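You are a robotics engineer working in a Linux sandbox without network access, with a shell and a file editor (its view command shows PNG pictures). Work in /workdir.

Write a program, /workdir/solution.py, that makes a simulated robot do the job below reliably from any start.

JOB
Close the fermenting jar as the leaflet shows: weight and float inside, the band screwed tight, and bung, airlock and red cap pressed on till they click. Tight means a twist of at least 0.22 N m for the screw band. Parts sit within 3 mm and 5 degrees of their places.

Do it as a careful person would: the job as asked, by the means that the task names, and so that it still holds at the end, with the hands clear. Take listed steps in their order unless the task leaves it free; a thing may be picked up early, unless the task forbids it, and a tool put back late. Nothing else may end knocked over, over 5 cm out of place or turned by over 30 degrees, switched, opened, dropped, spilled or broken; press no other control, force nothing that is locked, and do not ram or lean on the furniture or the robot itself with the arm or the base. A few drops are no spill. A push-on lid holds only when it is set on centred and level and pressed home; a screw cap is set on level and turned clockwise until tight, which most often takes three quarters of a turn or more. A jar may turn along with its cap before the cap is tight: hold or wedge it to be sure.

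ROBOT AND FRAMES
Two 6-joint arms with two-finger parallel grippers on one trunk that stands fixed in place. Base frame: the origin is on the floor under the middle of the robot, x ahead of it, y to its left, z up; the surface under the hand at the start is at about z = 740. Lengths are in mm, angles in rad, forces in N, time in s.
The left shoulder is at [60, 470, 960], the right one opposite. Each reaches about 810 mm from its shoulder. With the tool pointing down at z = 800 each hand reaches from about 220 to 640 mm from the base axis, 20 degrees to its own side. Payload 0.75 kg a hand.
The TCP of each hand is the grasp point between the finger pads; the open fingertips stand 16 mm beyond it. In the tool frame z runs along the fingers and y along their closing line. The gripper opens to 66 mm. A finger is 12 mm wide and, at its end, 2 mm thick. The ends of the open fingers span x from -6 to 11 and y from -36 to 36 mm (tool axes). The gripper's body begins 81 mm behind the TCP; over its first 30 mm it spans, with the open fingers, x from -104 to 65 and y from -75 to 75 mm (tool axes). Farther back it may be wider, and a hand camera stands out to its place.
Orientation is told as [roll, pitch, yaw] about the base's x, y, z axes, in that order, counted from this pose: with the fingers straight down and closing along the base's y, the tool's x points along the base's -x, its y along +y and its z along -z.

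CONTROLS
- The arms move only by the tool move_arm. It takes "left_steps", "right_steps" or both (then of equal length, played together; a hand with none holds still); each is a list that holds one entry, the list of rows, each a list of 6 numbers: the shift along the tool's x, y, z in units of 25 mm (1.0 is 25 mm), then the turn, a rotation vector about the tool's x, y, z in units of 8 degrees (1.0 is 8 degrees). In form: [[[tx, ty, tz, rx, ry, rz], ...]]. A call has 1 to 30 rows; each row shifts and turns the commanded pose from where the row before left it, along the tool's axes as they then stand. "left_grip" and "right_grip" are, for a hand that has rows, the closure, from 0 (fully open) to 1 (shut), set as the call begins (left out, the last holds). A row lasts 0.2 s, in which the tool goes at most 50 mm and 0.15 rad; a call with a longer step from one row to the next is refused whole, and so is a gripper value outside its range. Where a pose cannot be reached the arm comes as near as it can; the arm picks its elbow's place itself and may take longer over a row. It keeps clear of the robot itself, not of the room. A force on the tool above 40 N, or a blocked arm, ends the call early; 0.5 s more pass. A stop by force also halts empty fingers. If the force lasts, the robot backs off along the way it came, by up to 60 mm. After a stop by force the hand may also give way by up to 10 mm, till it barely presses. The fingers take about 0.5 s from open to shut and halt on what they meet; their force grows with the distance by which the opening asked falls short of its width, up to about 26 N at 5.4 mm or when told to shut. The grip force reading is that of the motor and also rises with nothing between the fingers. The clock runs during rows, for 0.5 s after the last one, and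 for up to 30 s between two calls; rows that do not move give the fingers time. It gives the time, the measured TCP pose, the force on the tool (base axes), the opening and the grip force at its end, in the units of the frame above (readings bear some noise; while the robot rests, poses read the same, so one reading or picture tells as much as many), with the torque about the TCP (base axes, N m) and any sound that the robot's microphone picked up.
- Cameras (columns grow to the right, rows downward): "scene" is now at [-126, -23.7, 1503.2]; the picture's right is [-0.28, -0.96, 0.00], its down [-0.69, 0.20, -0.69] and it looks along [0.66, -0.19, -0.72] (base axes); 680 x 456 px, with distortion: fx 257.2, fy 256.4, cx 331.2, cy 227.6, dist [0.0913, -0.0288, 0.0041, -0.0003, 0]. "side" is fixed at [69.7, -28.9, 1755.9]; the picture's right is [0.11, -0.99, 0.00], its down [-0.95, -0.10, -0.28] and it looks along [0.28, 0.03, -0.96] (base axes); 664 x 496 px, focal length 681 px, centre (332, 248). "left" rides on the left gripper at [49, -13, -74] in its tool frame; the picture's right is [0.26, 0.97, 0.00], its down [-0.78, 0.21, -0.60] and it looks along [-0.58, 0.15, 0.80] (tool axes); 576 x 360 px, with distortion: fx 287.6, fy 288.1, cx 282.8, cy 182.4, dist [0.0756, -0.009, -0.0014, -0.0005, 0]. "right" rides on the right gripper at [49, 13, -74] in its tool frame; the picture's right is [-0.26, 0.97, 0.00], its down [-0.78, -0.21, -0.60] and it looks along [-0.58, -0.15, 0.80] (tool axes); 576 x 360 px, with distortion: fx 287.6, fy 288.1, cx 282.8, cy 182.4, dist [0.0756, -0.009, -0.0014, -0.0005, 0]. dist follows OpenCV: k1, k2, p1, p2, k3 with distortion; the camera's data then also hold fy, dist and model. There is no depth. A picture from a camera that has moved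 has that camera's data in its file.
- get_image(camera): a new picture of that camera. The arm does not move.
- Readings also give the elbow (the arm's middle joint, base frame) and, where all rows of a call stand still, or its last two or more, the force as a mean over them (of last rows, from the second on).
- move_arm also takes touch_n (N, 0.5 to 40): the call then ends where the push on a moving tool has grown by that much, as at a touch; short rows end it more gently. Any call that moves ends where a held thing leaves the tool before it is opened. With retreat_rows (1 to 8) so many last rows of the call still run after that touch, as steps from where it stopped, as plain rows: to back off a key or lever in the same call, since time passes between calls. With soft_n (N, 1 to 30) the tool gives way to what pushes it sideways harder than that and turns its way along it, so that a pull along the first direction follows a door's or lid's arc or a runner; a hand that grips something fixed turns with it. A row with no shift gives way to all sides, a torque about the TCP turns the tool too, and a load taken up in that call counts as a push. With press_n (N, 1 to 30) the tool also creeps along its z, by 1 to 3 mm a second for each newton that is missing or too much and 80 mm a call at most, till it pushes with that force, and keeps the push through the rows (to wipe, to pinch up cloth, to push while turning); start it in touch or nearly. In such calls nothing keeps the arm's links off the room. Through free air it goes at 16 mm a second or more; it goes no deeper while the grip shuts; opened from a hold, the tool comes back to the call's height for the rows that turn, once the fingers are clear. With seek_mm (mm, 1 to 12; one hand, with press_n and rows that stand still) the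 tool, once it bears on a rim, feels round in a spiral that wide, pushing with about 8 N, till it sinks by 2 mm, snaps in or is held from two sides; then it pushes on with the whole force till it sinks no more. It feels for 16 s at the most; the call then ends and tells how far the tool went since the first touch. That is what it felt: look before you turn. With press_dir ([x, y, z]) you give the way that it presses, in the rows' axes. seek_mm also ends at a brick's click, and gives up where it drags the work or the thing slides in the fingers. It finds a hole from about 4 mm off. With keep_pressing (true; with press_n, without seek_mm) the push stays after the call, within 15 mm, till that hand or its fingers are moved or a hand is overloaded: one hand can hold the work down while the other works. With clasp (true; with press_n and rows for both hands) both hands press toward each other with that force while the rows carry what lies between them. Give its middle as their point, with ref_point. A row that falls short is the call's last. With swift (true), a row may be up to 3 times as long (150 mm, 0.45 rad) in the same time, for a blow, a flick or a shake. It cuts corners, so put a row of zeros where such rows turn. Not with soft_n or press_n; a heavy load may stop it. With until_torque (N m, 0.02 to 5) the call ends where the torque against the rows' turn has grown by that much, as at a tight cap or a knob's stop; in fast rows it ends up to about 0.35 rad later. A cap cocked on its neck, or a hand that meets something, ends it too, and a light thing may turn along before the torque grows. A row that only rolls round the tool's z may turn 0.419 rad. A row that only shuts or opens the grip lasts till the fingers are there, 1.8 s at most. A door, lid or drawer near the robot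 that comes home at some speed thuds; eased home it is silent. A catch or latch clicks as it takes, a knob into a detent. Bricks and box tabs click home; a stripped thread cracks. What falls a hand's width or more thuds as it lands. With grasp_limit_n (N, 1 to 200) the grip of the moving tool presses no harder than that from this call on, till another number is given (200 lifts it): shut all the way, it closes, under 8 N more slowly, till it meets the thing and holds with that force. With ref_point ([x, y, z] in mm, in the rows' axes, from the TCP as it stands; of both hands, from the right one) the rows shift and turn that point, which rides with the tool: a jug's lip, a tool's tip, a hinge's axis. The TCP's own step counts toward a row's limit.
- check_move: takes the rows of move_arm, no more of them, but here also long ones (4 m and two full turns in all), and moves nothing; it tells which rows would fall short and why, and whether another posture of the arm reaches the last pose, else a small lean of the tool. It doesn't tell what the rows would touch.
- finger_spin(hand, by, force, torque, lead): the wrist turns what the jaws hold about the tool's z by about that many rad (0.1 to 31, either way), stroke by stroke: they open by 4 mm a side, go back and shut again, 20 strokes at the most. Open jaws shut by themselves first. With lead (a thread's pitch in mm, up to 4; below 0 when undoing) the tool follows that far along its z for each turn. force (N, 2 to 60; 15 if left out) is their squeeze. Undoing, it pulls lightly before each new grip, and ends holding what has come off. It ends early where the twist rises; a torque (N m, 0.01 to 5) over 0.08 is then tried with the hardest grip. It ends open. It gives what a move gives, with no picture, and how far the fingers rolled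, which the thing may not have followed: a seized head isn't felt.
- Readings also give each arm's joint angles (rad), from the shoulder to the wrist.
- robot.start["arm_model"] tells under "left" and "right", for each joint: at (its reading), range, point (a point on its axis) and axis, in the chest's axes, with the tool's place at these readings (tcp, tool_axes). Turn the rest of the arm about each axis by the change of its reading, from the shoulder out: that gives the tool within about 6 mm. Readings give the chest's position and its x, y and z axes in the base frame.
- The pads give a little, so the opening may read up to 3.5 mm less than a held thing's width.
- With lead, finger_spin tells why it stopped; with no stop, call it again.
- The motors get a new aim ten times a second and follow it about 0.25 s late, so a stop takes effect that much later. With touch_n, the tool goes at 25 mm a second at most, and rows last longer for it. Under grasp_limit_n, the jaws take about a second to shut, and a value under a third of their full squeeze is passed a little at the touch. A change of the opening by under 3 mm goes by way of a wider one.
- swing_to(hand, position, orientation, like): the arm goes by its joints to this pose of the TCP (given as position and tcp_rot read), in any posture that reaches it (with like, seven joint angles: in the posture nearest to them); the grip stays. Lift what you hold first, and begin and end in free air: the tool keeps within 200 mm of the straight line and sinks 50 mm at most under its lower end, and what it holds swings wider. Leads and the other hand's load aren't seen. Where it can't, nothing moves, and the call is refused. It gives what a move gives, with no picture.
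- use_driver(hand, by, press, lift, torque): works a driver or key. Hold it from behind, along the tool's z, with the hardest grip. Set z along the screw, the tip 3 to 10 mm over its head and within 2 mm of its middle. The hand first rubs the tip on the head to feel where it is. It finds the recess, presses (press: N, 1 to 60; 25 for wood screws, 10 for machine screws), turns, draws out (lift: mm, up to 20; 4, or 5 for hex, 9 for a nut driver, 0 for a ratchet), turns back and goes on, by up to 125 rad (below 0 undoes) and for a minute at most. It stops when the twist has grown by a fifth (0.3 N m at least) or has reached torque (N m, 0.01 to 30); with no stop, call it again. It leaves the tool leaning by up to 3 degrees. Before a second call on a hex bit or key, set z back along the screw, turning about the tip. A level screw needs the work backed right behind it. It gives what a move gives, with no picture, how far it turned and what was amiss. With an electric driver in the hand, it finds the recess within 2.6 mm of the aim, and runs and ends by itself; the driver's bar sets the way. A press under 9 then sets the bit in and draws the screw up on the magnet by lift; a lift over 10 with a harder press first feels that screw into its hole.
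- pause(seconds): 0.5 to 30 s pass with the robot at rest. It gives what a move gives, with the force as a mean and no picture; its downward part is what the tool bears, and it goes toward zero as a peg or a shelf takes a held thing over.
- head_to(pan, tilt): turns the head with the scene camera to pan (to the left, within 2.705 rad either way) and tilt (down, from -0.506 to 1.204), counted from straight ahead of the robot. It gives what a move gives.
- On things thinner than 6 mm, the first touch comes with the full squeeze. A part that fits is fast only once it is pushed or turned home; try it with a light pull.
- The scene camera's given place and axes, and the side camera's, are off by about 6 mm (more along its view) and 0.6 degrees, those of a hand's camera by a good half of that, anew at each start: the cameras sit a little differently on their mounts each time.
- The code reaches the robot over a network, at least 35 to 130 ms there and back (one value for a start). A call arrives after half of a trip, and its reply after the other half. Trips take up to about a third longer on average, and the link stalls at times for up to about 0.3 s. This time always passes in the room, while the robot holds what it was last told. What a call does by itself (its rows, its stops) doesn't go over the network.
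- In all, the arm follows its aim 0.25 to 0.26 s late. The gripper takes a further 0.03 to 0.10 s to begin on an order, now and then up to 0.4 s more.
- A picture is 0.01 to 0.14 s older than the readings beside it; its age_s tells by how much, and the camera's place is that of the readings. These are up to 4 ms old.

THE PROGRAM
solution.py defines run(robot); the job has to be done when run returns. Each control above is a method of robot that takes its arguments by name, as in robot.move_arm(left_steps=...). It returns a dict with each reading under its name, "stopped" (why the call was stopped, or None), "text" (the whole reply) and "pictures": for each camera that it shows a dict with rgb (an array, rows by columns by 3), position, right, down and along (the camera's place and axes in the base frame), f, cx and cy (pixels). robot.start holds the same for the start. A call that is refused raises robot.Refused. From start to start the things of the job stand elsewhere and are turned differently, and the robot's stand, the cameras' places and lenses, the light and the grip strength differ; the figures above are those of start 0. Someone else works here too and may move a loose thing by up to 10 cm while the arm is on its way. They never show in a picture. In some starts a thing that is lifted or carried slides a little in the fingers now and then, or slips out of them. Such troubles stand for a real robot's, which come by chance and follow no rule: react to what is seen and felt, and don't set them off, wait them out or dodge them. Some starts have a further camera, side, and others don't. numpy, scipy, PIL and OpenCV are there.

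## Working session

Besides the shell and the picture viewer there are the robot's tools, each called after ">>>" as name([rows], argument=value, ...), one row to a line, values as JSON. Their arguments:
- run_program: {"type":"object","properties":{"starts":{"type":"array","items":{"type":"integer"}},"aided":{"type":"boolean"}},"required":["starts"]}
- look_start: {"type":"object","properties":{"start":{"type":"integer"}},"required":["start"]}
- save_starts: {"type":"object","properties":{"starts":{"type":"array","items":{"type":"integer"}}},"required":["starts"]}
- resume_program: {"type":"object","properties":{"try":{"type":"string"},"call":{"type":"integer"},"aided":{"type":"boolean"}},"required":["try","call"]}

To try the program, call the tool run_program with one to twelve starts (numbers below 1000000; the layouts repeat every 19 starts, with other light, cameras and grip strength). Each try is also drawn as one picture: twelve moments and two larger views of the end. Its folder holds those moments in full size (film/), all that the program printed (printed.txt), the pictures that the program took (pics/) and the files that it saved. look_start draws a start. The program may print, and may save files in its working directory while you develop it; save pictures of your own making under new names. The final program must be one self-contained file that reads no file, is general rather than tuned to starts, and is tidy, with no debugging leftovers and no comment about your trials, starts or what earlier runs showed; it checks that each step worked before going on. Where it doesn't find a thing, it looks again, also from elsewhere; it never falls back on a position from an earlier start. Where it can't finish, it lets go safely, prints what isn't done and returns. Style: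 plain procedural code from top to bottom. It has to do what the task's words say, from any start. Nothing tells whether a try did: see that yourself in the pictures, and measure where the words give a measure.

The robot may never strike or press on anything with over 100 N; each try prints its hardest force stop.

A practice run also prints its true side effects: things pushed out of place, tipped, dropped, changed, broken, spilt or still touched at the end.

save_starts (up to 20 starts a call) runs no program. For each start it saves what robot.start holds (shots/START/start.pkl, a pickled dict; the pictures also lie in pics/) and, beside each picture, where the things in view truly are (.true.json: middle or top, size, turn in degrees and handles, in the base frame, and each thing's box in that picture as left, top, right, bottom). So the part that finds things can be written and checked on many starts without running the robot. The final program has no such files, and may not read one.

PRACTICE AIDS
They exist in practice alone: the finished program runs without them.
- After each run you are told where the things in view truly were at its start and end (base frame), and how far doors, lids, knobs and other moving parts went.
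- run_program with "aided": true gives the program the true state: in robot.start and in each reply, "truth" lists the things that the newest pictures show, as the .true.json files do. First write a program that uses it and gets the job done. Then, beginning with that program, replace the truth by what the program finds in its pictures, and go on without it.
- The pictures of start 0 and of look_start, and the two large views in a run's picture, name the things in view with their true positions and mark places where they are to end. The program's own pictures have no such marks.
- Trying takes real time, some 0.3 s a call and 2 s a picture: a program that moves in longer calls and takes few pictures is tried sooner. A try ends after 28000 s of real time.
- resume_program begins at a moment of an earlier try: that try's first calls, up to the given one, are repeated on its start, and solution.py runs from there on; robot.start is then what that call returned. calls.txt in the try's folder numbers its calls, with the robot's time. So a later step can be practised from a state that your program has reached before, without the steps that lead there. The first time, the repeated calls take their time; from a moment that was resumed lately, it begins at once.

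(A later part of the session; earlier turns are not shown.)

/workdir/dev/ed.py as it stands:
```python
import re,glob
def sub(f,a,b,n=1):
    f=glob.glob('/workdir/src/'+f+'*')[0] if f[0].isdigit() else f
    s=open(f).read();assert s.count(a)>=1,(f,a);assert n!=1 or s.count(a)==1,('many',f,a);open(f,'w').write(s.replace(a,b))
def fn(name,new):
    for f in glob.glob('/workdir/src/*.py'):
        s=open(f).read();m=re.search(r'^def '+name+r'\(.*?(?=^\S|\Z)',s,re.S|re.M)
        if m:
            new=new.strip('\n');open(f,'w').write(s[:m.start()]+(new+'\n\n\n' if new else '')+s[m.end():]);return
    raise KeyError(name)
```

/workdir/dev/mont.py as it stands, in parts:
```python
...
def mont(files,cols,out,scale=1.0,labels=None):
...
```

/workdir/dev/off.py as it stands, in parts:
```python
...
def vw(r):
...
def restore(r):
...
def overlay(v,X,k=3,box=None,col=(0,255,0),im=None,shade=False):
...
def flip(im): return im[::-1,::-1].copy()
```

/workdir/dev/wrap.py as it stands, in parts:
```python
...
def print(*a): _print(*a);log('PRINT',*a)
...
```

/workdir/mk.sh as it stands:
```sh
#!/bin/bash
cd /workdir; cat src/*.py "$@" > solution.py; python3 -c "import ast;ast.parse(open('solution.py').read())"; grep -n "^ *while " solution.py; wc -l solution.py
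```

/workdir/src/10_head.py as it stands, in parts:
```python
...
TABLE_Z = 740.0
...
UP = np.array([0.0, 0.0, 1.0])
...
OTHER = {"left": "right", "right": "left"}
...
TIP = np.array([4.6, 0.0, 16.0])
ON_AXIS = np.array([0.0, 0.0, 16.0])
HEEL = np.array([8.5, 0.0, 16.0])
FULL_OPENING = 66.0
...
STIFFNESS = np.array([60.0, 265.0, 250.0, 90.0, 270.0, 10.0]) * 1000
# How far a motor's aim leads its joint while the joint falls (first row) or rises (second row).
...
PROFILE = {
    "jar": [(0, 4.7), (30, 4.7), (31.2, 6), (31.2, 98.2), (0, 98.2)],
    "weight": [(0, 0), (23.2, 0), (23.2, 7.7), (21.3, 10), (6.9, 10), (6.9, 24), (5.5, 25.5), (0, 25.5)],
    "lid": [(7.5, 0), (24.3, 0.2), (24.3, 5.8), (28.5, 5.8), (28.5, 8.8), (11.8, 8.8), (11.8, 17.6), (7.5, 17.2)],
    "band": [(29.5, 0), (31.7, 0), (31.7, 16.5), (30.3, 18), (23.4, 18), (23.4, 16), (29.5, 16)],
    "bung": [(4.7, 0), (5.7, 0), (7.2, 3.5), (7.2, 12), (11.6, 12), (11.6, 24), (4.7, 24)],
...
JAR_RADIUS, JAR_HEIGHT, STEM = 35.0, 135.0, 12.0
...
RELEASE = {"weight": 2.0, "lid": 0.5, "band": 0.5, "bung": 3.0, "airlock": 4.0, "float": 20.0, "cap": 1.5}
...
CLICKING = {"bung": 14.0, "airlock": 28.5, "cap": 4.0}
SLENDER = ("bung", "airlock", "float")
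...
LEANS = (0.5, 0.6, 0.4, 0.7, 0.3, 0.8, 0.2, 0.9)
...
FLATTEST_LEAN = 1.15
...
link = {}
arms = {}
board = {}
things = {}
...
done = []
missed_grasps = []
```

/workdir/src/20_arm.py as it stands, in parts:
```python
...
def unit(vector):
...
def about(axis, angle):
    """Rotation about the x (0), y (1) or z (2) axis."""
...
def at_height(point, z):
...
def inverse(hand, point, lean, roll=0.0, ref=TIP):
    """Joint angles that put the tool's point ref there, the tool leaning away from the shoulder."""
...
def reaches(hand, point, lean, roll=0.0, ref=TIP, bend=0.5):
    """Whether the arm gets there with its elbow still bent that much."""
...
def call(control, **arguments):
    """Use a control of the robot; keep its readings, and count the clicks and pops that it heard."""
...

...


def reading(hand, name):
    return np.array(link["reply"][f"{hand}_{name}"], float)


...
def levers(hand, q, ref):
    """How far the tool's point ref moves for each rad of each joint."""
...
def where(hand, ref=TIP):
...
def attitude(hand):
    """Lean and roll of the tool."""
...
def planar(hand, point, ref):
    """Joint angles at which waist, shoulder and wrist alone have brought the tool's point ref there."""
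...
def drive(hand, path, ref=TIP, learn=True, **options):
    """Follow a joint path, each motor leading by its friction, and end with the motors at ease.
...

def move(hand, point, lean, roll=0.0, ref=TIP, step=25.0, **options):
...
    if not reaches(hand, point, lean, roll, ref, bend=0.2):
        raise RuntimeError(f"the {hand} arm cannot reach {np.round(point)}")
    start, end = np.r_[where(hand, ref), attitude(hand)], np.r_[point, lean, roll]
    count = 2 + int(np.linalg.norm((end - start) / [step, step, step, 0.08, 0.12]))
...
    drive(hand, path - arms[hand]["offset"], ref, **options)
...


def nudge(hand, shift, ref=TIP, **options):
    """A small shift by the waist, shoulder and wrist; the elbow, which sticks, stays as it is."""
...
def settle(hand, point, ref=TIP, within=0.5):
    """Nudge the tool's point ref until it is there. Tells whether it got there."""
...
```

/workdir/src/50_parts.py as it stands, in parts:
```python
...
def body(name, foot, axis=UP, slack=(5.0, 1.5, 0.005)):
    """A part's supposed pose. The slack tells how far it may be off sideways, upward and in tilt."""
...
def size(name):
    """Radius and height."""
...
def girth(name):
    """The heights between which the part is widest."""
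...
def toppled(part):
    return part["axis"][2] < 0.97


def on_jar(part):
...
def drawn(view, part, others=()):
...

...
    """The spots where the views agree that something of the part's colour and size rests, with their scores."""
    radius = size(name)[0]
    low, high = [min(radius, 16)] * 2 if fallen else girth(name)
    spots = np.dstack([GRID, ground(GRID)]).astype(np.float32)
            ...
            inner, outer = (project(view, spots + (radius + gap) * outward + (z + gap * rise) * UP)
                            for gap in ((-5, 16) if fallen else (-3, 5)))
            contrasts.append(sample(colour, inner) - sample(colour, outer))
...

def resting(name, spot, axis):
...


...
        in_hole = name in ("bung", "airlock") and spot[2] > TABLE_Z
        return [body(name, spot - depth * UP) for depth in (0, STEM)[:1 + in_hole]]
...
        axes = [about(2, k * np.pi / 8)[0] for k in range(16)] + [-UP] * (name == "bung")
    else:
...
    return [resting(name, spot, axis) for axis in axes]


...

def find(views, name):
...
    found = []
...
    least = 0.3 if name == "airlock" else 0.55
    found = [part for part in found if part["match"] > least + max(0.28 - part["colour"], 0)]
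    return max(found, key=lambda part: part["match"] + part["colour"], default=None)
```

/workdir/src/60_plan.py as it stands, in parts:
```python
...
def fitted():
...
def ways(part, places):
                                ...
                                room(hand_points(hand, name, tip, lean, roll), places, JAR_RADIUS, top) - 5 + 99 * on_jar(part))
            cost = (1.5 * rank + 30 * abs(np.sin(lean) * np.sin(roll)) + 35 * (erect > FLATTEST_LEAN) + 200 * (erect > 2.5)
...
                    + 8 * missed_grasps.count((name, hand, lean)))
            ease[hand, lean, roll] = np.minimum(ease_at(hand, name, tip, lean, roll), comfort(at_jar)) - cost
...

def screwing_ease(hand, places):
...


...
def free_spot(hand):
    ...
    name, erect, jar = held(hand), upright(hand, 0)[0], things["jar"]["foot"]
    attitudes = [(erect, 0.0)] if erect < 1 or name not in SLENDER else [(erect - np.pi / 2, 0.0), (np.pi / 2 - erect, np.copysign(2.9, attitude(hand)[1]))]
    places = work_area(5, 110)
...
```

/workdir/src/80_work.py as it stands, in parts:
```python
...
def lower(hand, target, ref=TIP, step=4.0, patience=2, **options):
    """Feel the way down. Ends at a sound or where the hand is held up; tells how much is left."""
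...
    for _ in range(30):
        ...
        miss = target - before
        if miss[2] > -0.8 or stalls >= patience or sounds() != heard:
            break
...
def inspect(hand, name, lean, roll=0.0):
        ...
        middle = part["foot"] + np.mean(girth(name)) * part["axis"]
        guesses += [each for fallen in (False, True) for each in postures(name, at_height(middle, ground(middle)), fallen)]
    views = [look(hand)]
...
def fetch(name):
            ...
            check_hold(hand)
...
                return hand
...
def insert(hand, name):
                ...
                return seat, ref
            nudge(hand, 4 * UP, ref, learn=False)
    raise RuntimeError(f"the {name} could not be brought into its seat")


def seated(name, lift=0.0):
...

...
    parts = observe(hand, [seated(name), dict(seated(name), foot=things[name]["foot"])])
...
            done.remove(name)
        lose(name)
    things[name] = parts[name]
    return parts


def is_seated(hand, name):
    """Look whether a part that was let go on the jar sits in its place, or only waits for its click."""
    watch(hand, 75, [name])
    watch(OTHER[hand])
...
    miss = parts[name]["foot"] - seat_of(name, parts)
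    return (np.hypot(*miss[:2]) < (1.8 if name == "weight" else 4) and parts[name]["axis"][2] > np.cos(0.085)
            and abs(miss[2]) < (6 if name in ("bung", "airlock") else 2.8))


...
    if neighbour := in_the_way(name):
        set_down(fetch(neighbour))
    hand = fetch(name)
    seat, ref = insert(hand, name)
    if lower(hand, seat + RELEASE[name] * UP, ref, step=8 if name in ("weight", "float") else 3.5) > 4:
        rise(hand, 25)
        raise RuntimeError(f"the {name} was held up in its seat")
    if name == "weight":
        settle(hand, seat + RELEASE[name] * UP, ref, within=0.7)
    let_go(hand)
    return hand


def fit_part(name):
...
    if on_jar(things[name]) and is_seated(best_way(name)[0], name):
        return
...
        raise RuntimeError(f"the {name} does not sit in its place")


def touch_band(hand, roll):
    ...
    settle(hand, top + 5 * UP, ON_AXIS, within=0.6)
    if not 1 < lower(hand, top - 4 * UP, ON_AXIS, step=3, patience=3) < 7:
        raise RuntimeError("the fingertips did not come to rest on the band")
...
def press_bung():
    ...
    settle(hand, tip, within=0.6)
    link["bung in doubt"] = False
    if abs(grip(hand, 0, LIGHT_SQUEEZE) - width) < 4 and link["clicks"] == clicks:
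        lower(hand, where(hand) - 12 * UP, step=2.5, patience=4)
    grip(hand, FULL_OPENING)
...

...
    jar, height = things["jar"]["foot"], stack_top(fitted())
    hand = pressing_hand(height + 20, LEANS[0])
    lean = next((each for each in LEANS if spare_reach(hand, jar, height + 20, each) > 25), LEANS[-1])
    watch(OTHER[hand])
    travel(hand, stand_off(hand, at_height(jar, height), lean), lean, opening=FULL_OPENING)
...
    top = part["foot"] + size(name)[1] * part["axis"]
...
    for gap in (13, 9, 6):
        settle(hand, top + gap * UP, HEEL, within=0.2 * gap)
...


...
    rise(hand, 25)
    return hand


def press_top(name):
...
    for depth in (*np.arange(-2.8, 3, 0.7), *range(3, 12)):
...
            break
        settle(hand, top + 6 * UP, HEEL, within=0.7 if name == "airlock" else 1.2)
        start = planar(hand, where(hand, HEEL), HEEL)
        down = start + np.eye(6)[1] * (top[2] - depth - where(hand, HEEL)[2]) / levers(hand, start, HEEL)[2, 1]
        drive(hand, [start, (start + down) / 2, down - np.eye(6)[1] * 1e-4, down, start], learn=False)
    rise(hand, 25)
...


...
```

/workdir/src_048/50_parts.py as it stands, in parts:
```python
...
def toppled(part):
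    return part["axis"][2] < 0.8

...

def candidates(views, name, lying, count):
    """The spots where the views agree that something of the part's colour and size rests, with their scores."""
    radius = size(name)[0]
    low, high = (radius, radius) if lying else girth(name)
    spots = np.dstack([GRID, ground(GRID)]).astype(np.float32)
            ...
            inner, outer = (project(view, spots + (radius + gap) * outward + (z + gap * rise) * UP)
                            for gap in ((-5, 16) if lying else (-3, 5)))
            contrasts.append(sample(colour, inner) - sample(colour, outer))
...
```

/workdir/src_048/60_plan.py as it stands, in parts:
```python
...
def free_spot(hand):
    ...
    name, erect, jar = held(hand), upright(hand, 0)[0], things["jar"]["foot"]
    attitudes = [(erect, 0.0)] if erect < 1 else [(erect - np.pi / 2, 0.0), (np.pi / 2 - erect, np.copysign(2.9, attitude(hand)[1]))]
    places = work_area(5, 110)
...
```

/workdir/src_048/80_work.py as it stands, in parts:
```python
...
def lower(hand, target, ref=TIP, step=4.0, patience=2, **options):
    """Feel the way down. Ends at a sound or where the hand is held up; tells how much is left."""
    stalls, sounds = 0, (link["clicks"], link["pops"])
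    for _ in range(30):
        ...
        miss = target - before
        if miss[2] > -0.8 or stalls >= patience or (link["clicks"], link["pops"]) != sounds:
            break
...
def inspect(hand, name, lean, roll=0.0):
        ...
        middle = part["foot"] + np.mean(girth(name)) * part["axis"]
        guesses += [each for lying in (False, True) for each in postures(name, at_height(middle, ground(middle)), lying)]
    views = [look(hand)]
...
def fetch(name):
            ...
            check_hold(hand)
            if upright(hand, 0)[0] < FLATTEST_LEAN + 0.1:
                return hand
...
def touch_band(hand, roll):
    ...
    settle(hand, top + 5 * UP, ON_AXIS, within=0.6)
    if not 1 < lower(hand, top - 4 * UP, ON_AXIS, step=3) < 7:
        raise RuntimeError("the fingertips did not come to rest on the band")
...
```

```bash
cd /workdir
cat > /tmp/e.py <<'E'
exec(open('dev/ed.py').read())
fn('move','''def move(hand, point, lean, roll=0.0, ref=TIP, step=25.0, **options):
    """Bring the tool's point ref there in a straight line. A wrist that has been straight needs time to settle."""
    if not reaches(hand, point, lean, roll, ref, bend=0.2):
        raise RuntimeError(f"the {hand} arm cannot reach {np.round(point)}")
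    start, end = np.r_[where(hand, ref), attitude(hand)], np.r_[point, lean, roll]
    count = 2 + int(np.linalg.norm((end - start) / [step, step, step, 0.08, 0.12]))
    path = np.array([inverse(hand, s[:3], s[3], s[4], ref) for s in np.linspace(start, end, count)])
    drive(hand, path - arms[hand]["offset"], ref, **options)
    if np.abs(path[:, 4]).min() < STRAIGHT_WRIST:
        call("pause", seconds=1.0)
''')
sub('10',"FULL_OPENING = 66.0\n","FULL_OPENING = 66.0\n# With the wrist bent less than this, the readings tell the tool's place badly.\nSTRAIGHT_WRIST = 0.18\n")
sub('60','''            cost = (1.5 * rank + 30 * abs(np.sin(lean) * np.sin(roll)) + 35 * (erect > FLATTEST_LEAN) + 200 * (erect > 2.5)
                    + 8 * missed_grasps.count((name, hand, lean)))''','''            cost = (1.5 * rank + 30 * abs(np.sin(lean) * np.sin(roll)) + 35 * (erect > FLATTEST_LEAN) + 200 * (erect > 2.5)
                    + 60 * max(STRAIGHT_WRIST - abs(inverse(hand, tip + 15 * UP, lean)[4]), 0)
                    + 8 * missed_grasps.count((name, hand, lean)))''')
fn('screwing_ease','''def screwing_ease(hand, places):
    return comfort(spare_reach(hand, places, TABLE_Z + JAR_HEIGHT + 25, 0.0) - 20)
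''')
sub('80',"lower(hand, top - 4 * UP, ON_AXIS, step=3)","lower(hand, top - 4 * UP, ON_AXIS, step=3, patience=3)")
fn('press_top','''def hover(name):
    """Bring the fingertips of a hand just over the top of a part on the jar; gives that hand and top."""
    jar, height = things["jar"]["foot"], stack_top(fitted())
    hand = pressing_hand(height + 20, LEANS[0])
    lean = next((each for each in LEANS if spare_reach(hand, jar, height + 20, each) > 25), LEANS[-1])
    watch(OTHER[hand])
    travel(hand, stand_off(hand, at_height(jar, height), lean), lean, opening=FULL_OPENING)
    part = observe_seated(hand, name)[name]
    top = part["foot"] + size(name)[1] * part["axis"]
    move(hand, top + 18 * UP, lean, ref=HEEL, opening=CLICKING.get(name, 4.0))
    for gap in (13, 9, 6):
        settle(hand, top + gap * UP, HEEL, within=0.2 * gap)
    return hand, top


def free_float():
    """Push a float that has caught on the airlock's rim inward and down; gives the hand that did it."""
    hand, top = hover("float")
    nudge(hand, 4 * unit(at_height(things["jar"]["foot"] - top, 0)) - 9 * UP, HEEL, learn=False)
    rise(hand, 25)
    return hand


def press_top(name):
    """Tap the part's top with the fingertips, a little harder each time. Tells whether it made a sound."""
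    hand, top = hover(name)
    before = sounds()
    for depth in (*np.arange(-2.8, 3, 0.7), *range(3, 12)):
        settle(hand, top + 6 * UP, HEEL, within=0.7 if name == "airlock" else 1.2)
        start = planar(hand, where(hand, HEEL), HEEL)
        down = start + np.eye(6)[1] * (top[2] - depth - where(hand, HEEL)[2]) / levers(hand, start, HEEL)[2, 1]
        drive(hand, [start, (start + down) / 2, down - np.eye(6)[1] * 1e-4, down, start], learn=False)
        if sounds() != before:
            break
    rise(hand, 25)
    return sounds() != before
''')
sub('80','''            link["bung in doubt"] = False
            press_top(wanted[-1])''','''            link["bung in doubt"] = False
            if not press_top(wanted[-1]):
                link["bung in doubt"] = True''')
sub('80','''    hand, top = hover(name)
    before = sounds()
    for depth in (*np.arange(-2.8, 3, 0.7), *range(3, 12)):
''','''    before = sounds()
    hand, top = hover(name)
    for depth in (*np.arange(-2.8, 3, 0.7), *range(3, 12)):
        if sounds() != before:
            break
''')
sub('80','''learn=False)
        if sounds() != before:
            break
    rise''','''learn=False)
    rise''')
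sub('80','''    stalls, sounds = 0, (link["clicks"], link["pops"])''','''    stalls, heard = 0, sounds()''')
sub('80','''(link["clicks"], link["pops"]) != sounds:''','''sounds() != heard:''')
sub('20','''def reading(''','''def sounds():
    return link["clicks"] + link["pops"]


def reading(''')
fn('is_seated','''def observe_seated(hand, name):
    """Measure the jar with a part that was let go on it."""
    parts = observe(hand, [seated(name), dict(seated(name), foot=things[name]["foot"])])
    if parts[name]["match"] < 0.35 and name != "band":
        if name in done:
            done.remove(name)
        lose(name)
    things[name] = parts[name]
    return parts


def is_seated(hand, name):
    """Look whether a part that was let go on the jar sits in its place, or only waits for its click."""
    watch(hand, 75, [name])
    watch(OTHER[hand])
    parts = observe_seated(hand, name)
    miss = parts[name]["foot"] - seat_of(name, parts)
    return (np.hypot(*miss[:2]) < (1.8 if name == "weight" else 4) and parts[name]["axis"][2] > np.cos(0.085)
            and abs(miss[2]) < (6 if name in ("bung", "airlock") else 2.8))
''')
fn('fit_part','''def put_on(name):
    """Fetch a part and set it in its place; gives the hand that did it."""
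    if neighbour := in_the_way(name):
        set_down(fetch(neighbour))
    hand = fetch(name)
    seat, ref = insert(hand, name)
    if lower(hand, seat + RELEASE[name] * UP, ref, step=8 if name in ("weight", "float") else 3.5) > 4:
        rise(hand, 25)
        raise RuntimeError(f"the {name} was held up in its seat")
    if name == "weight":
        settle(hand, seat + RELEASE[name] * UP, ref, within=0.7)
    let_go(hand)
    return hand


def fit_part(name):
    """Bring a part to its place, unless it is there already, and see that it sits."""
    if on_jar(things[name]) and is_seated(best_way(name)[0], name):
        return
    caught = name == "float" and on_jar(things[name]) and things[name]["foot"][2] < stack_top(fitted()) - 30
    if not is_seated(free_float() if caught else put_on(name), name):
        raise RuntimeError(f"the {name} does not sit in its place")
''')
fn('resting','''def resting(name, spot, axis):
    """The part with its axis that way, resting at that spot of the table or the board."""
    lowest = min(z * axis[2] - r * np.hypot(*axis[:2]) for r, z in PROFILE[name])
    foot = spot - lowest * UP - np.mean(girth(name)) * at_height(axis, 0)
    return body(name, foot, axis, (5.0, 1.5, 0.02 if name in SLENDER else 0.1))
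''')
fn('postures','''def postures(name, spot, fallen):
    """The ways in which the part may stand at that spot, or those in which it may lie or lean there."""
    if not fallen:
        in_hole = name in ("bung", "airlock") and spot[2] > TABLE_Z
        return [body(name, spot - depth * UP) for depth in (0, STEM)[:1 + in_hole]]
    if name in SLENDER:
        axes = [about(2, k * np.pi / 8)[0] for k in range(16)] + [-UP] * (name == "bung")
    else:
        axes = [about(2, k * np.pi / 6) @ about(1, tilt) @ UP for k in range(12) for tilt in (0.4, 0.75)]
    return [resting(name, spot, axis) for axis in axes]
''')
fn('find','''def find(views, name):
    """The part where the views show it, or None. One that was seen before may be there still, or have fallen."""
    found = []
    if name in things:
        found.append(dict(recognise(views, [things[name], seated(name)] if on_jar(things[name]) else [things[name]]), colour=0.2))
    for fallen in (False, True)[:1 + (name in things and name != "jar")]:
        found += [dict(recognise(views, postures(name, spot, fallen)), colour=colour)
                  for spot, colour in candidates(views, name, fallen, 5 - 2 * fallen)]
    least = 0.3 if name == "airlock" else 0.55
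    found = [part for part in found if part["match"] > least + max(0.28 - part["colour"], 0)]
    return max(found, key=lambda part: part["match"] + part["colour"], default=None)
''')
sub('50','def candidates(views, name, lying, count):','def candidates(views, name, fallen, count):')
sub('50','(radius, radius) if lying else girth(name)','[min(radius, 16)] * 2 if fallen else girth(name)')
sub('50','(-5, 16) if lying else','(-5, 16) if fallen else')
sub('50','part["axis"][2] < 0.8','part["axis"][2] < 0.97')
sub('80','for lying in (False, True) for each in postures(name, at_height(middle, ground(middle)), lying)','for fallen in (False, True) for each in postures(name, at_height(middle, ground(middle)), fallen)')
sub('80','''            if upright(hand, 0)[0] < FLATTEST_LEAN + 0.1:''','''            if upright(hand, 0)[0] < FLATTEST_LEAN + 0.1 and (name in SLENDER or not toppled(things[name])):''')
sub('60','if erect < 1 else','if erect < 1 or name not in SLENDER else')
E
python3 /tmp/e.py && cat > /tmp/t.py <<'E'
exec(open('dev/off.py').read())
R=[r for r in load_run('048_start214') if r['tag'].startswith('survey')]
restore(R[0]);V=[]
for i,r in enumerate(R[:8]):
    V.append(vw(r));t=time.time();p=find(V,'weight')
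    print(r['n'],p and (p['foot'],p['axis'].round(2).tolist(),round(p['match'],2),round(p['colour'],2),p['foot']+13*p['axis']),'%.1fs'%(time.time()-t))
    if p: P=p
things['weight']=P;print(best_way('weight'),r['truth']['weight'])
mont([flip(overlay(v,drawn(v,P)[0],4,400)) for v in V if len(drawn(v,P)[0])>10][:4],4,'v/a.png',1,list('abcd'))
E
python3 /tmp/t.py
```

```text
73 (array([304.7, -69.8, 755.6]), [-0.73, -0.02, 0.69], np.float64(0.67), np.float32(0.29), array([295.3, -70.1, 764.5])) 0.4s
76 (array([304.7, -69.8, 755.5]), [-0.73, -0.03, 0.68], np.float64(0.78), np.float32(0.36), array([295.2, -70.1, 764.4])) 0.7s
79 (array([304.7, -69.8, 755.3]), [-0.73, -0.04, 0.69], np.float64(0.77), np.float32(0.46), array([295.3, -70.3, 764.3])) 1.8s
82 (array([304.7, -69.8, 755.3]), [-0.72, -0.03, 0.69], np.float64(0.78), np.float32(0.48), array([295.3, -70.2, 764.3])) 2.4s
85 (array([304.7, -69.8, 755.3]), [-0.73, -0.03, 0.69], np.float64(0.79), np.float32(0.48), array([295.3, -70.3, 764.3])) 3.0s
88 (array([304.7, -69.5, 755.4]), [-0.72, -0.05, 0.69], np.float64(0.8), np.float32(0.48), array([295.3, -70.1, 764.3])) 4.6s
91 (array([304.7, -69.5, 755.4]), [-0.72, -0.05, 0.69], np.float64(0.8), np.float32(0.48), array([295.3, -70.1, 764.3])) 5.2s
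94 (array([304.6, -69.5, 755.3]), [-0.73, -0.04, 0.68], np.float64(0.82), np.float32(0.47), array([295.2, -70.1, 764.2])) 6.3s
('right', 0.2, -1.9699541330308394) {'name': 'pickling weight', 'centre': [292.0, -71.0, 765.0], 'size': [47.0, 46.0, 26.0], 'yaw': -81.0, 'tilt': 47, 'foot_top_z': [736.0, 793.0]}
```

View /workdir/v/a.png

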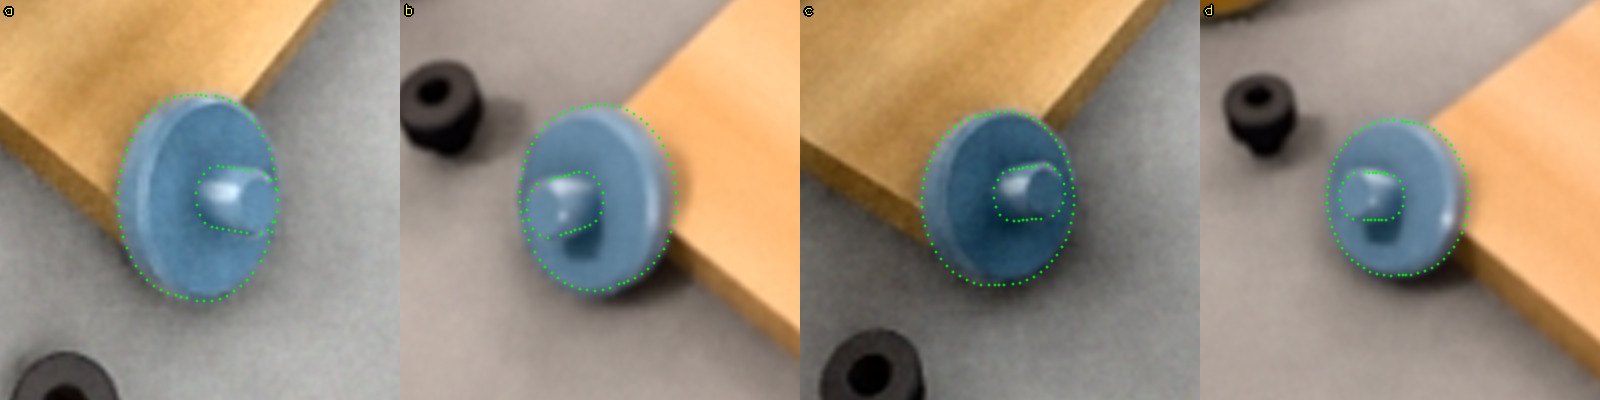

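```bash
cd /workdir && wc -l src/*.py && ./mk.sh dev/wrap.py && timeout 500 python3 dev/dry.py 1 5 17 2>&1 | tail -20
```

```text
  104 src/10_head.py
  223 src/20_arm.py
  135 src/30_see.py
  131 src/40_calib.py
  233 src/50_parts.py
  174 src/60_plan.py
  142 src/70_look.py
  392 src/80_work.py
   68 src/90_run.py
 1602 total
1690 solution.py
1 ['cap'] 229 401
5 ['cap'] 225 374
17 ['cap'] 259 429
```

```bash
cd /workdir && cat src/10_head.py src/20_arm.py
```

```text
"""Close the fermenting jar: weight, lid, screw band, bung, airlock, float and red cap.

Lengths are in mm and angles in rad. Both arms are first calibrated on the parts board. One hand
then fits each part while the camera of the other hand watches from the side.
"""
import cv2
import numpy as np
from scipy.optimize import least_squares
from scipy.spatial.transform import Rotation

TABLE_Z = 740.0
BOARD = np.array([250.0, 160.0, 18.0])
UP = np.array([0.0, 0.0, 1.0])

SIDE = {"left": -1.0, "right": 1.0}
OTHER = {"left": "right", "right": "left"}
SHOULDER = {hand: np.array([60.0, -470.0 * side, 960.0]) for hand, side in SIDE.items()}
UPPER_ARM, FOREARM, WRIST, KINK = 305.9, 300.0, 199.8, 0.196
DOWN = np.diag([-1.0, 1.0, -1.0])
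FLANGE = np.array([[0.0, 0.0, 1.0], [0.0, 1.0, 0.0], [-1.0, 0.0, 0.0]])
TIP = np.array([4.6, 0.0, 16.0])
ON_AXIS = np.array([0.0, 0.0, 16.0])
HEEL = np.array([8.5, 0.0, 16.0])
FULL_OPENING = 66.0
# With the wrist bent less than this, the readings tell the tool's place badly.
STRAIGHT_WRIST = 0.18
STIFFNESS = np.array([60.0, 265.0, 250.0, 90.0, 270.0, 10.0]) * 1000
# How far a motor's aim leads its joint while the joint falls (first row) or rises (second row).
# The shoulder's lead also grows with how far upper arm, forearm and hand are stretched out.
LEAD = np.array([[-2.5, -2.4, -14.0, 0.0, -7.0, 0.0], [3.0, 8.5, -1.0, 0.0, 1.0, 0.0]]) / 1000
SAG = np.outer([1.0, 0.42], [24.0, 16.0, 8.0]) / 1000
LEAD_RANGE = np.array([12.0, 14.0, 20.0, 0.0, 16.0, 0.0]) / 1000
LEARNING = np.array([0.6, 0.55, 0.6, 0.0, 0.4, 0.0])

# The four corners of a fingertip and of the finger 40 mm back, y counted outward from its pad.
FINGER = np.array([[[9.54, 1.71, 16], [9.54, -0.05, 16], [-0.29, -0.05, 16], [-0.29, 1.71, 16]],
                   [[17.39, 19.52, -24], [17.39, 3.98, -24], [-14.77, 3.98, -24], [-14.77, 19.52, -24]]])

# Every part is round. Its profile runs through (radius, height), outward along the bottom first.
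PROFILE = {
    "jar": [(0, 4.7), (30, 4.7), (31.2, 6), (31.2, 98.2), (0, 98.2)],
    "weight": [(0, 0), (23.2, 0), (23.2, 7.7), (21.3, 10), (6.9, 10), (6.9, 24), (5.5, 25.5), (0, 25.5)],
    "lid": [(7.5, 0), (24.3, 0.2), (24.3, 5.8), (28.5, 5.8), (28.5, 8.8), (11.8, 8.8), (11.8, 17.6), (7.5, 17.2)],
    "band": [(29.5, 0), (31.7, 0), (31.7, 16.5), (30.3, 18), (23.4, 18), (23.4, 16), (29.5, 16)],
    "bung": [(4.7, 0), (5.7, 0), (7.2, 3.5), (7.2, 12), (11.6, 12), (11.6, 24), (4.7, 24)],
    "airlock": [(0, 0), (3, 0), (4, 2.5), (4, 12), (7, 12), (7, 24.5), (16, 26), (16, 76), (0, 76)],
    "float": [(0, 0), (11.9, 0), (11.9, 39), (10, 41), (0, 41)],
    "cap": [(0, 0), (18.6, 0), (18.6, 12), (0, 12)],
}
COLOUR = {"jar": "orange", "weight": "blue", "lid": "white", "band": "yellow", "bung": "black",
          "airlock": "pale blue", "float": "yellow", "cap": "red"}
# These are known by the border of their colour alone, amplified so many times.
GLASSY = {"jar": 60, "airlock": 160}
EDGE_DOUBT = 3.0
JAR_RADIUS, JAR_HEIGHT, STEM = 35.0, 135.0, 12.0
JAR_WEIGHT = 4.5

ORDER = ("weight", "lid", "band", "bung", "airlock", "float", "cap")
STEPS = ("calibration", "jar's place", *ORDER[:3], "screwing", *ORDER[3:])
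TRIES = 5
# What each part sits on, how high its foot then is over that one's foot, how much higher it
# first touches, and how far it may lie to the side and tilt when it is seated.
SEAT = {"weight": ("jar", 99, 36, 2.0, 0.02), "lid": ("jar", 129, 6, 0.2, 0.005),
        "band": ("lid", -2, 11, 0.2, 0.005), "bung": ("lid", 6, 12, 0.4, 0.01),
        "airlock": ("bung", 12, 12, 0.4, 0.02), "float": ("airlock", 29, 47, 1.5, 0.03),
        "cap": ("airlock", 69, 7, 1.5, 0.03)}
THREAD_TRAVEL = 5.0
# The band counts as snug and as tight when it takes so many N m more than while it ran freely.
SNUG, TIGHT = 0.1, 0.28
# How high over its seat a part is let go. The float drops the last bit, where the fingers cannot follow.
RELEASE = {"weight": 2.0, "lid": 0.5, "band": 0.5, "bung": 3.0, "airlock": 4.0, "float": 20.0, "cap": 1.5}
# The parts that click, and the opening with which the fingertips press on their tops.
CLICKING = {"bung": 14.0, "airlock": 28.5, "cap": 4.0}
SLENDER = ("bung", "airlock", "float")
# Held so lightly, a part can right itself between the fingers.
LIGHT_SQUEEZE = 6
# Height of the fingertips over the part's foot, width when held, opening on the way in, squeeze.
GRASP = {"jar": (119, 58.5, 66, 200), "weight": (18, 13.5, 21, 200), "lid": (13, 22, 40, 200),
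         "band": (7, 62, 66, 200), "bung": (16, 23, 40, 200), "airlock": (38, 31, 50, 20),
         "float": (33, 23, 40, 200), "cap": (5.5, 36.5, 54, 200)}
# The tool's leans, the best first. With the weight the fingers have to enter the jar's neck.
LEANS = (0.5, 0.6, 0.4, 0.7, 0.3, 0.8, 0.2, 0.9)
STEEP_LEANS = (0.25, 0.15, 0.35, 0.45)
TOPPLED_LEANS = (0.2, 0.4, 0.6, -0.6, 0.5, -0.5, 0.0, 0.7, -0.7, -0.3)
FLATTEST_LEAN = 1.15
# Points of the gripper's body, in tool axes.
HAND = np.array([(x, y, z) for x in (-104, -62, -20, 22, 65) for y in (-75, -38, 0, 38, 75) for z in (-81, -111)]
                + [(50, y, z) for y in (-35, 35) for z in (-150, -200)])

# Where to look for a lost thing: from its last place, and from the board's middle.
NEARBY = ((0, 0), (-80, 0), (50, 80), (50, -80))
ALL_OVER = ((50, 200), (50, -50), (100, 350), (150, 50), (50, -220), (-80, 150), (-80, -100))
GRID_STEP = 4.0
GRID = np.dstack(np.meshgrid(np.arange(180, 700, GRID_STEP), np.arange(-540, 420, GRID_STEP), indexing="ij"))

link = {}
arms = {}
board = {}
things = {}
lost = []
done = []
missed_grasps = []


# ---------------------------------------------------------------- geometry

def unit(vector):
    return vector / np.maximum(np.linalg.norm(vector, axis=-1, keepdims=True), 1e-9)


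def turn(vector):
    return Rotation.from_rotvec(vector).as_matrix()


def about(axis, angle):
    """Rotation about the x (0), y (1) or z (2) axis."""
    i, j = (axis + 1) % 3, (axis + 2) % 3
    matrix = np.eye(3)
    matrix[i, i] = matrix[j, j] = np.cos(angle)
    matrix[j, i], matrix[i, j] = np.sin(angle), -np.sin(angle)
    return matrix


def apart(a, b):
    """Horizontal distance."""
    return np.linalg.norm(np.asarray(a)[..., :2] - np.asarray(b)[..., :2], axis=-1)


def at_height(point, z):
    return np.array([point[0], point[1], z])


def forward(hand, q):
    """Place and axes of the tool for six joint angles."""
    side = SIDE[hand]
    axes = about(2, side * q[0]) @ about(1, q[1])
    place = SHOULDER[hand] + axes @ about(1, KINK)[:, 2] * UPPER_ARM
    axes = axes @ about(1, q[2] - np.pi / 2)
    place = place + axes[:, 0] * FOREARM
    axes = axes @ about(0, side * q[3]) @ about(1, q[4]) @ about(0, side * q[5])
    return place + axes[:, 0] * WRIST, axes @ FLANGE


def inverse(hand, point, lean, roll=0.0, ref=TIP):
    """Joint angles that put the tool's point ref there, the tool leaning away from the shoulder."""
    lever = about(1, -lean) @ DOWN @ about(2, roll) @ (ref + WRIST * UP)
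    away = point - SHOULDER[hand]
    out = np.sqrt(max(away[0] ** 2 + away[1] ** 2 - lever[1] ** 2, 1.0))
    azimuth = np.arctan2(away[1], away[0]) - np.arctan2(lever[1], out)
    r, h = out - lever[0], away[2] - lever[2]
    cosine = (r * r + h * h - UPPER_ARM ** 2 - FOREARM ** 2) / (2 * UPPER_ARM * FOREARM)
    bend = np.arccos(np.clip(cosine, -1, 1))
    lift = np.arctan2(r, h) - np.arctan2(FOREARM * np.sin(bend), UPPER_ARM + FOREARM * np.cos(bend))
    return np.array([SIDE[hand] * azimuth, lift - KINK, bend + KINK, 0.0,
                     np.pi - lean - lift - bend, SIDE[hand] * roll])


def reaches(hand, point, lean, roll=0.0, ref=TIP, bend=0.5):
    """Whether the arm gets there with its elbow still bent that much."""
    q = inverse(hand, point, lean, roll, ref)
    return bend + KINK < q[2] < 2.9 and -1.0 < q[1] < 1.15 and -1.7 < q[4] < 2.1


# ---------------------------------------------------------------- moving the arms

def call(control, **arguments):
    """Use a control of the robot; keep its readings, and count the clicks and pops that it heard."""
    reply = getattr(link["robot"], control)(**arguments)
    if "left_position" in reply:
        link["reply"] = reply
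    heard = reply.get("heard") or ""
    link["clicks"] += heard.count("snap")
    link["pops"] += heard.count("pop")
    link["bung in doubt"] |= "pop" in heard
    return reply


def sounds():
    return link["clicks"] + link["pops"]


def reading(hand, name):
    return np.array(link["reply"][f"{hand}_{name}"], float)


def joints(hand):
    """The joint readings, refined by the finer reading of the tool's place."""
    q = np.delete(reading(hand, "joint angles"), 2)
    miss = reading(hand, "position") - forward(hand, q)[0]
    return q + np.linalg.pinv(levers(hand, q, np.zeros(3)), rcond=0.05) @ miss


def levers(hand, q, ref):
    """How far the tool's point ref moves for each rad of each joint."""
    poses = [forward(hand, q + step) for step in np.eye(7, 6, -1) * 1e-5]
    points = np.array([place + axes @ ref for place, axes in poses])
    return (points[1:] - points[0]).T / 1e-5


def pose(hand):
    return forward(hand, joints(hand) + arms[hand]["offset"])


def where(hand, ref=TIP):
    place, axes = pose(hand)
    return place + axes @ ref


def attitude(hand):
    """Lean and roll of the tool."""
    q = joints(hand) + arms[hand]["offset"]
    axes = about(2, -SIDE[hand] * q[0]) @ forward(hand, q)[1]
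    return np.arctan2(axes[0, 2], -axes[2, 2]), np.arctan2(axes[1, 0], axes[1, 1])


def planar(hand, point, ref):
    """Joint angles at which waist, shoulder and wrist alone have brought the tool's point ref there."""
    q, offset = joints(hand), arms[hand]["offset"]
    q[[3, 5]] = arms[hand]["aim"][[3, 5]]
    for _ in range(3):
        place, axes = forward(hand, q + offset)
        q[[0, 1, 4]] += np.linalg.solve(levers(hand, q + offset, ref)[:, [0, 1, 4]], point - place - axes @ ref)
    return q


def held(hand):
    return arms[hand]["load"] and arms[hand]["load"]["name"]


def aim_for(hand, q, sense=0.0, push=0.0):
    """The motors' aim for joints that fall (sense -1), rest or rise (1) while the tool pushes down with so many N."""
    lead = LEAD + arms[hand]["lead"]
    lead[:, 1] -= SAG @ np.sin(np.cumsum([q[1] + KINK, q[2] - KINK, q[4]]))
    strain = (JAR_WEIGHT * (held(hand) == "jar") - push) * levers(hand, q, ON_AXIS)[2] / STIFFNESS
    return q + (1 - sense) / 2 * lead[0] + (1 + sense) / 2 * lead[1] + strain


def swing(hand, q):
    """Go by the joints. This also tells where the motors aim."""
    aim = aim_for(hand, q)
    place, axes = forward(hand, aim)
    call("swing_to", hand=hand, position=place.tolist(), like=np.insert(aim, 2, 0.0).tolist(),
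         orientation=Rotation.from_matrix(axes @ DOWN).as_euler("xyz").tolist())
    arms[hand]["aim"] = aim


def play(hand, aims, opening=None, **options):
    """Send a series of joint aims as rows. Tells whether they ran through."""
    arm = arms[hand]
    rows = []
    for aim in aims:
        row = row_between(hand, arm["aim"], aim)
        count = 2 + int(max(np.linalg.norm(row[:3]) / 1.8, np.linalg.norm(row[3:])))
        series = np.linspace(arm["aim"], aim, count)
        rows += [row_between(hand, *pair) for pair in zip(series, series[1:])]
        arm["aim"] = aim
    if opening is not None:
        options[f"{hand}_grip"] = float(np.clip(1 - opening / FULL_OPENING, 0, 1))
    for first in range(0, len(rows), 30):
        if call("move_arm", **{f"{hand}_steps": [rows[first:first + 30]]}, **options)["stopped"]:
            swing(hand, joints(hand))
            return False
    return True


def row_between(hand, first, second):
    (start, axes), (end, turned) = forward(hand, first), forward(hand, second)
    spin = Rotation.from_matrix(axes.T @ turned).as_rotvec()
    return np.r_[(end - start) @ axes / 25, np.degrees(spin) / 8].tolist()


def drive(hand, path, ref=TIP, learn=True, **options):
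    """Follow a joint path, each motor leading by its friction, and end with the motors at ease.
    In free air, what the joints then miss corrects their leads."""
    steps = np.diff(path, axis=0)
    senses = np.sign(steps) * (np.abs(steps) > 1e-5)
    aims = [aim_for(hand, q, sense) for q, sense in zip(path, [senses[0], *senses])]
    if np.abs(steps[0]).max() < 0.015:
        del aims[0]
    if not play(hand, aims + [aims[-1], aim_for(hand, path[-1])], **options):
        check_hold(hand)
        raise RuntimeError(f"the {hand} arm was stopped on its way")
    if learn and held(hand) != "jar":
        miss = path[-1] - planar(hand, where(hand, ref), ref)
        shares = 0.75 + np.outer([-0.25, 0.25], senses[-1])
        arms[hand]["lead"] = np.clip(arms[hand]["lead"] + LEARNING * shares * miss, -LEAD_RANGE, LEAD_RANGE)


def move(hand, point, lean, roll=0.0, ref=TIP, step=25.0, **options):
    """Bring the tool's point ref there in a straight line. A wrist that has been straight needs time to settle."""
    if not reaches(hand, point, lean, roll, ref, bend=0.2):
        raise RuntimeError(f"the {hand} arm cannot reach {np.round(point)}")
    start, end = np.r_[where(hand, ref), attitude(hand)], np.r_[point, lean, roll]
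    count = 2 + int(np.linalg.norm((end - start) / [step, step, step, 0.08, 0.12]))
    path = np.array([inverse(hand, s[:3], s[3], s[4], ref) for s in np.linspace(start, end, count)])
    drive(hand, path - arms[hand]["offset"], ref, **options)
    if np.abs(path[:, 4]).min() < STRAIGHT_WRIST:
        call("pause", seconds=1.0)


def nudge(hand, shift, ref=TIP, **options):
    """A small shift by the waist, shoulder and wrist; the elbow, which sticks, stays as it is."""
    start, end = (planar(hand, where(hand, ref) + each, ref) for each in (0.0, shift))
    effect = np.abs(end - start) * np.linalg.norm(levers(hand, start, ref), axis=0)
    drive(hand, [start, np.where(effect > [0.3, 0.5, 0, 0, 0.3, 0], end, start)], ref, **options)


def settle(hand, point, ref=TIP, within=0.5):
    """Nudge the tool's point ref until it is there. Tells whether it got there."""
    for _ in range(8):
        miss = point - where(hand, ref)
        if np.hypot(*miss[:2]) < within and abs(miss[2]) < 2 * within:
            return True
        nudge(hand, miss, ref)
    return False


def grip(hand, opening, force=200):
    """Set the opening of the fingers; gives the width at which they stand."""
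    play(hand, [arms[hand]["aim"]] * (5 if force > 8 else 9), opening=opening, grasp_limit_n=force)
    return float(reading(hand, "grip_width"))


def park_place(hand):
    return np.array([330.0, -430.0 * SIDE[hand], 1040.0])
```

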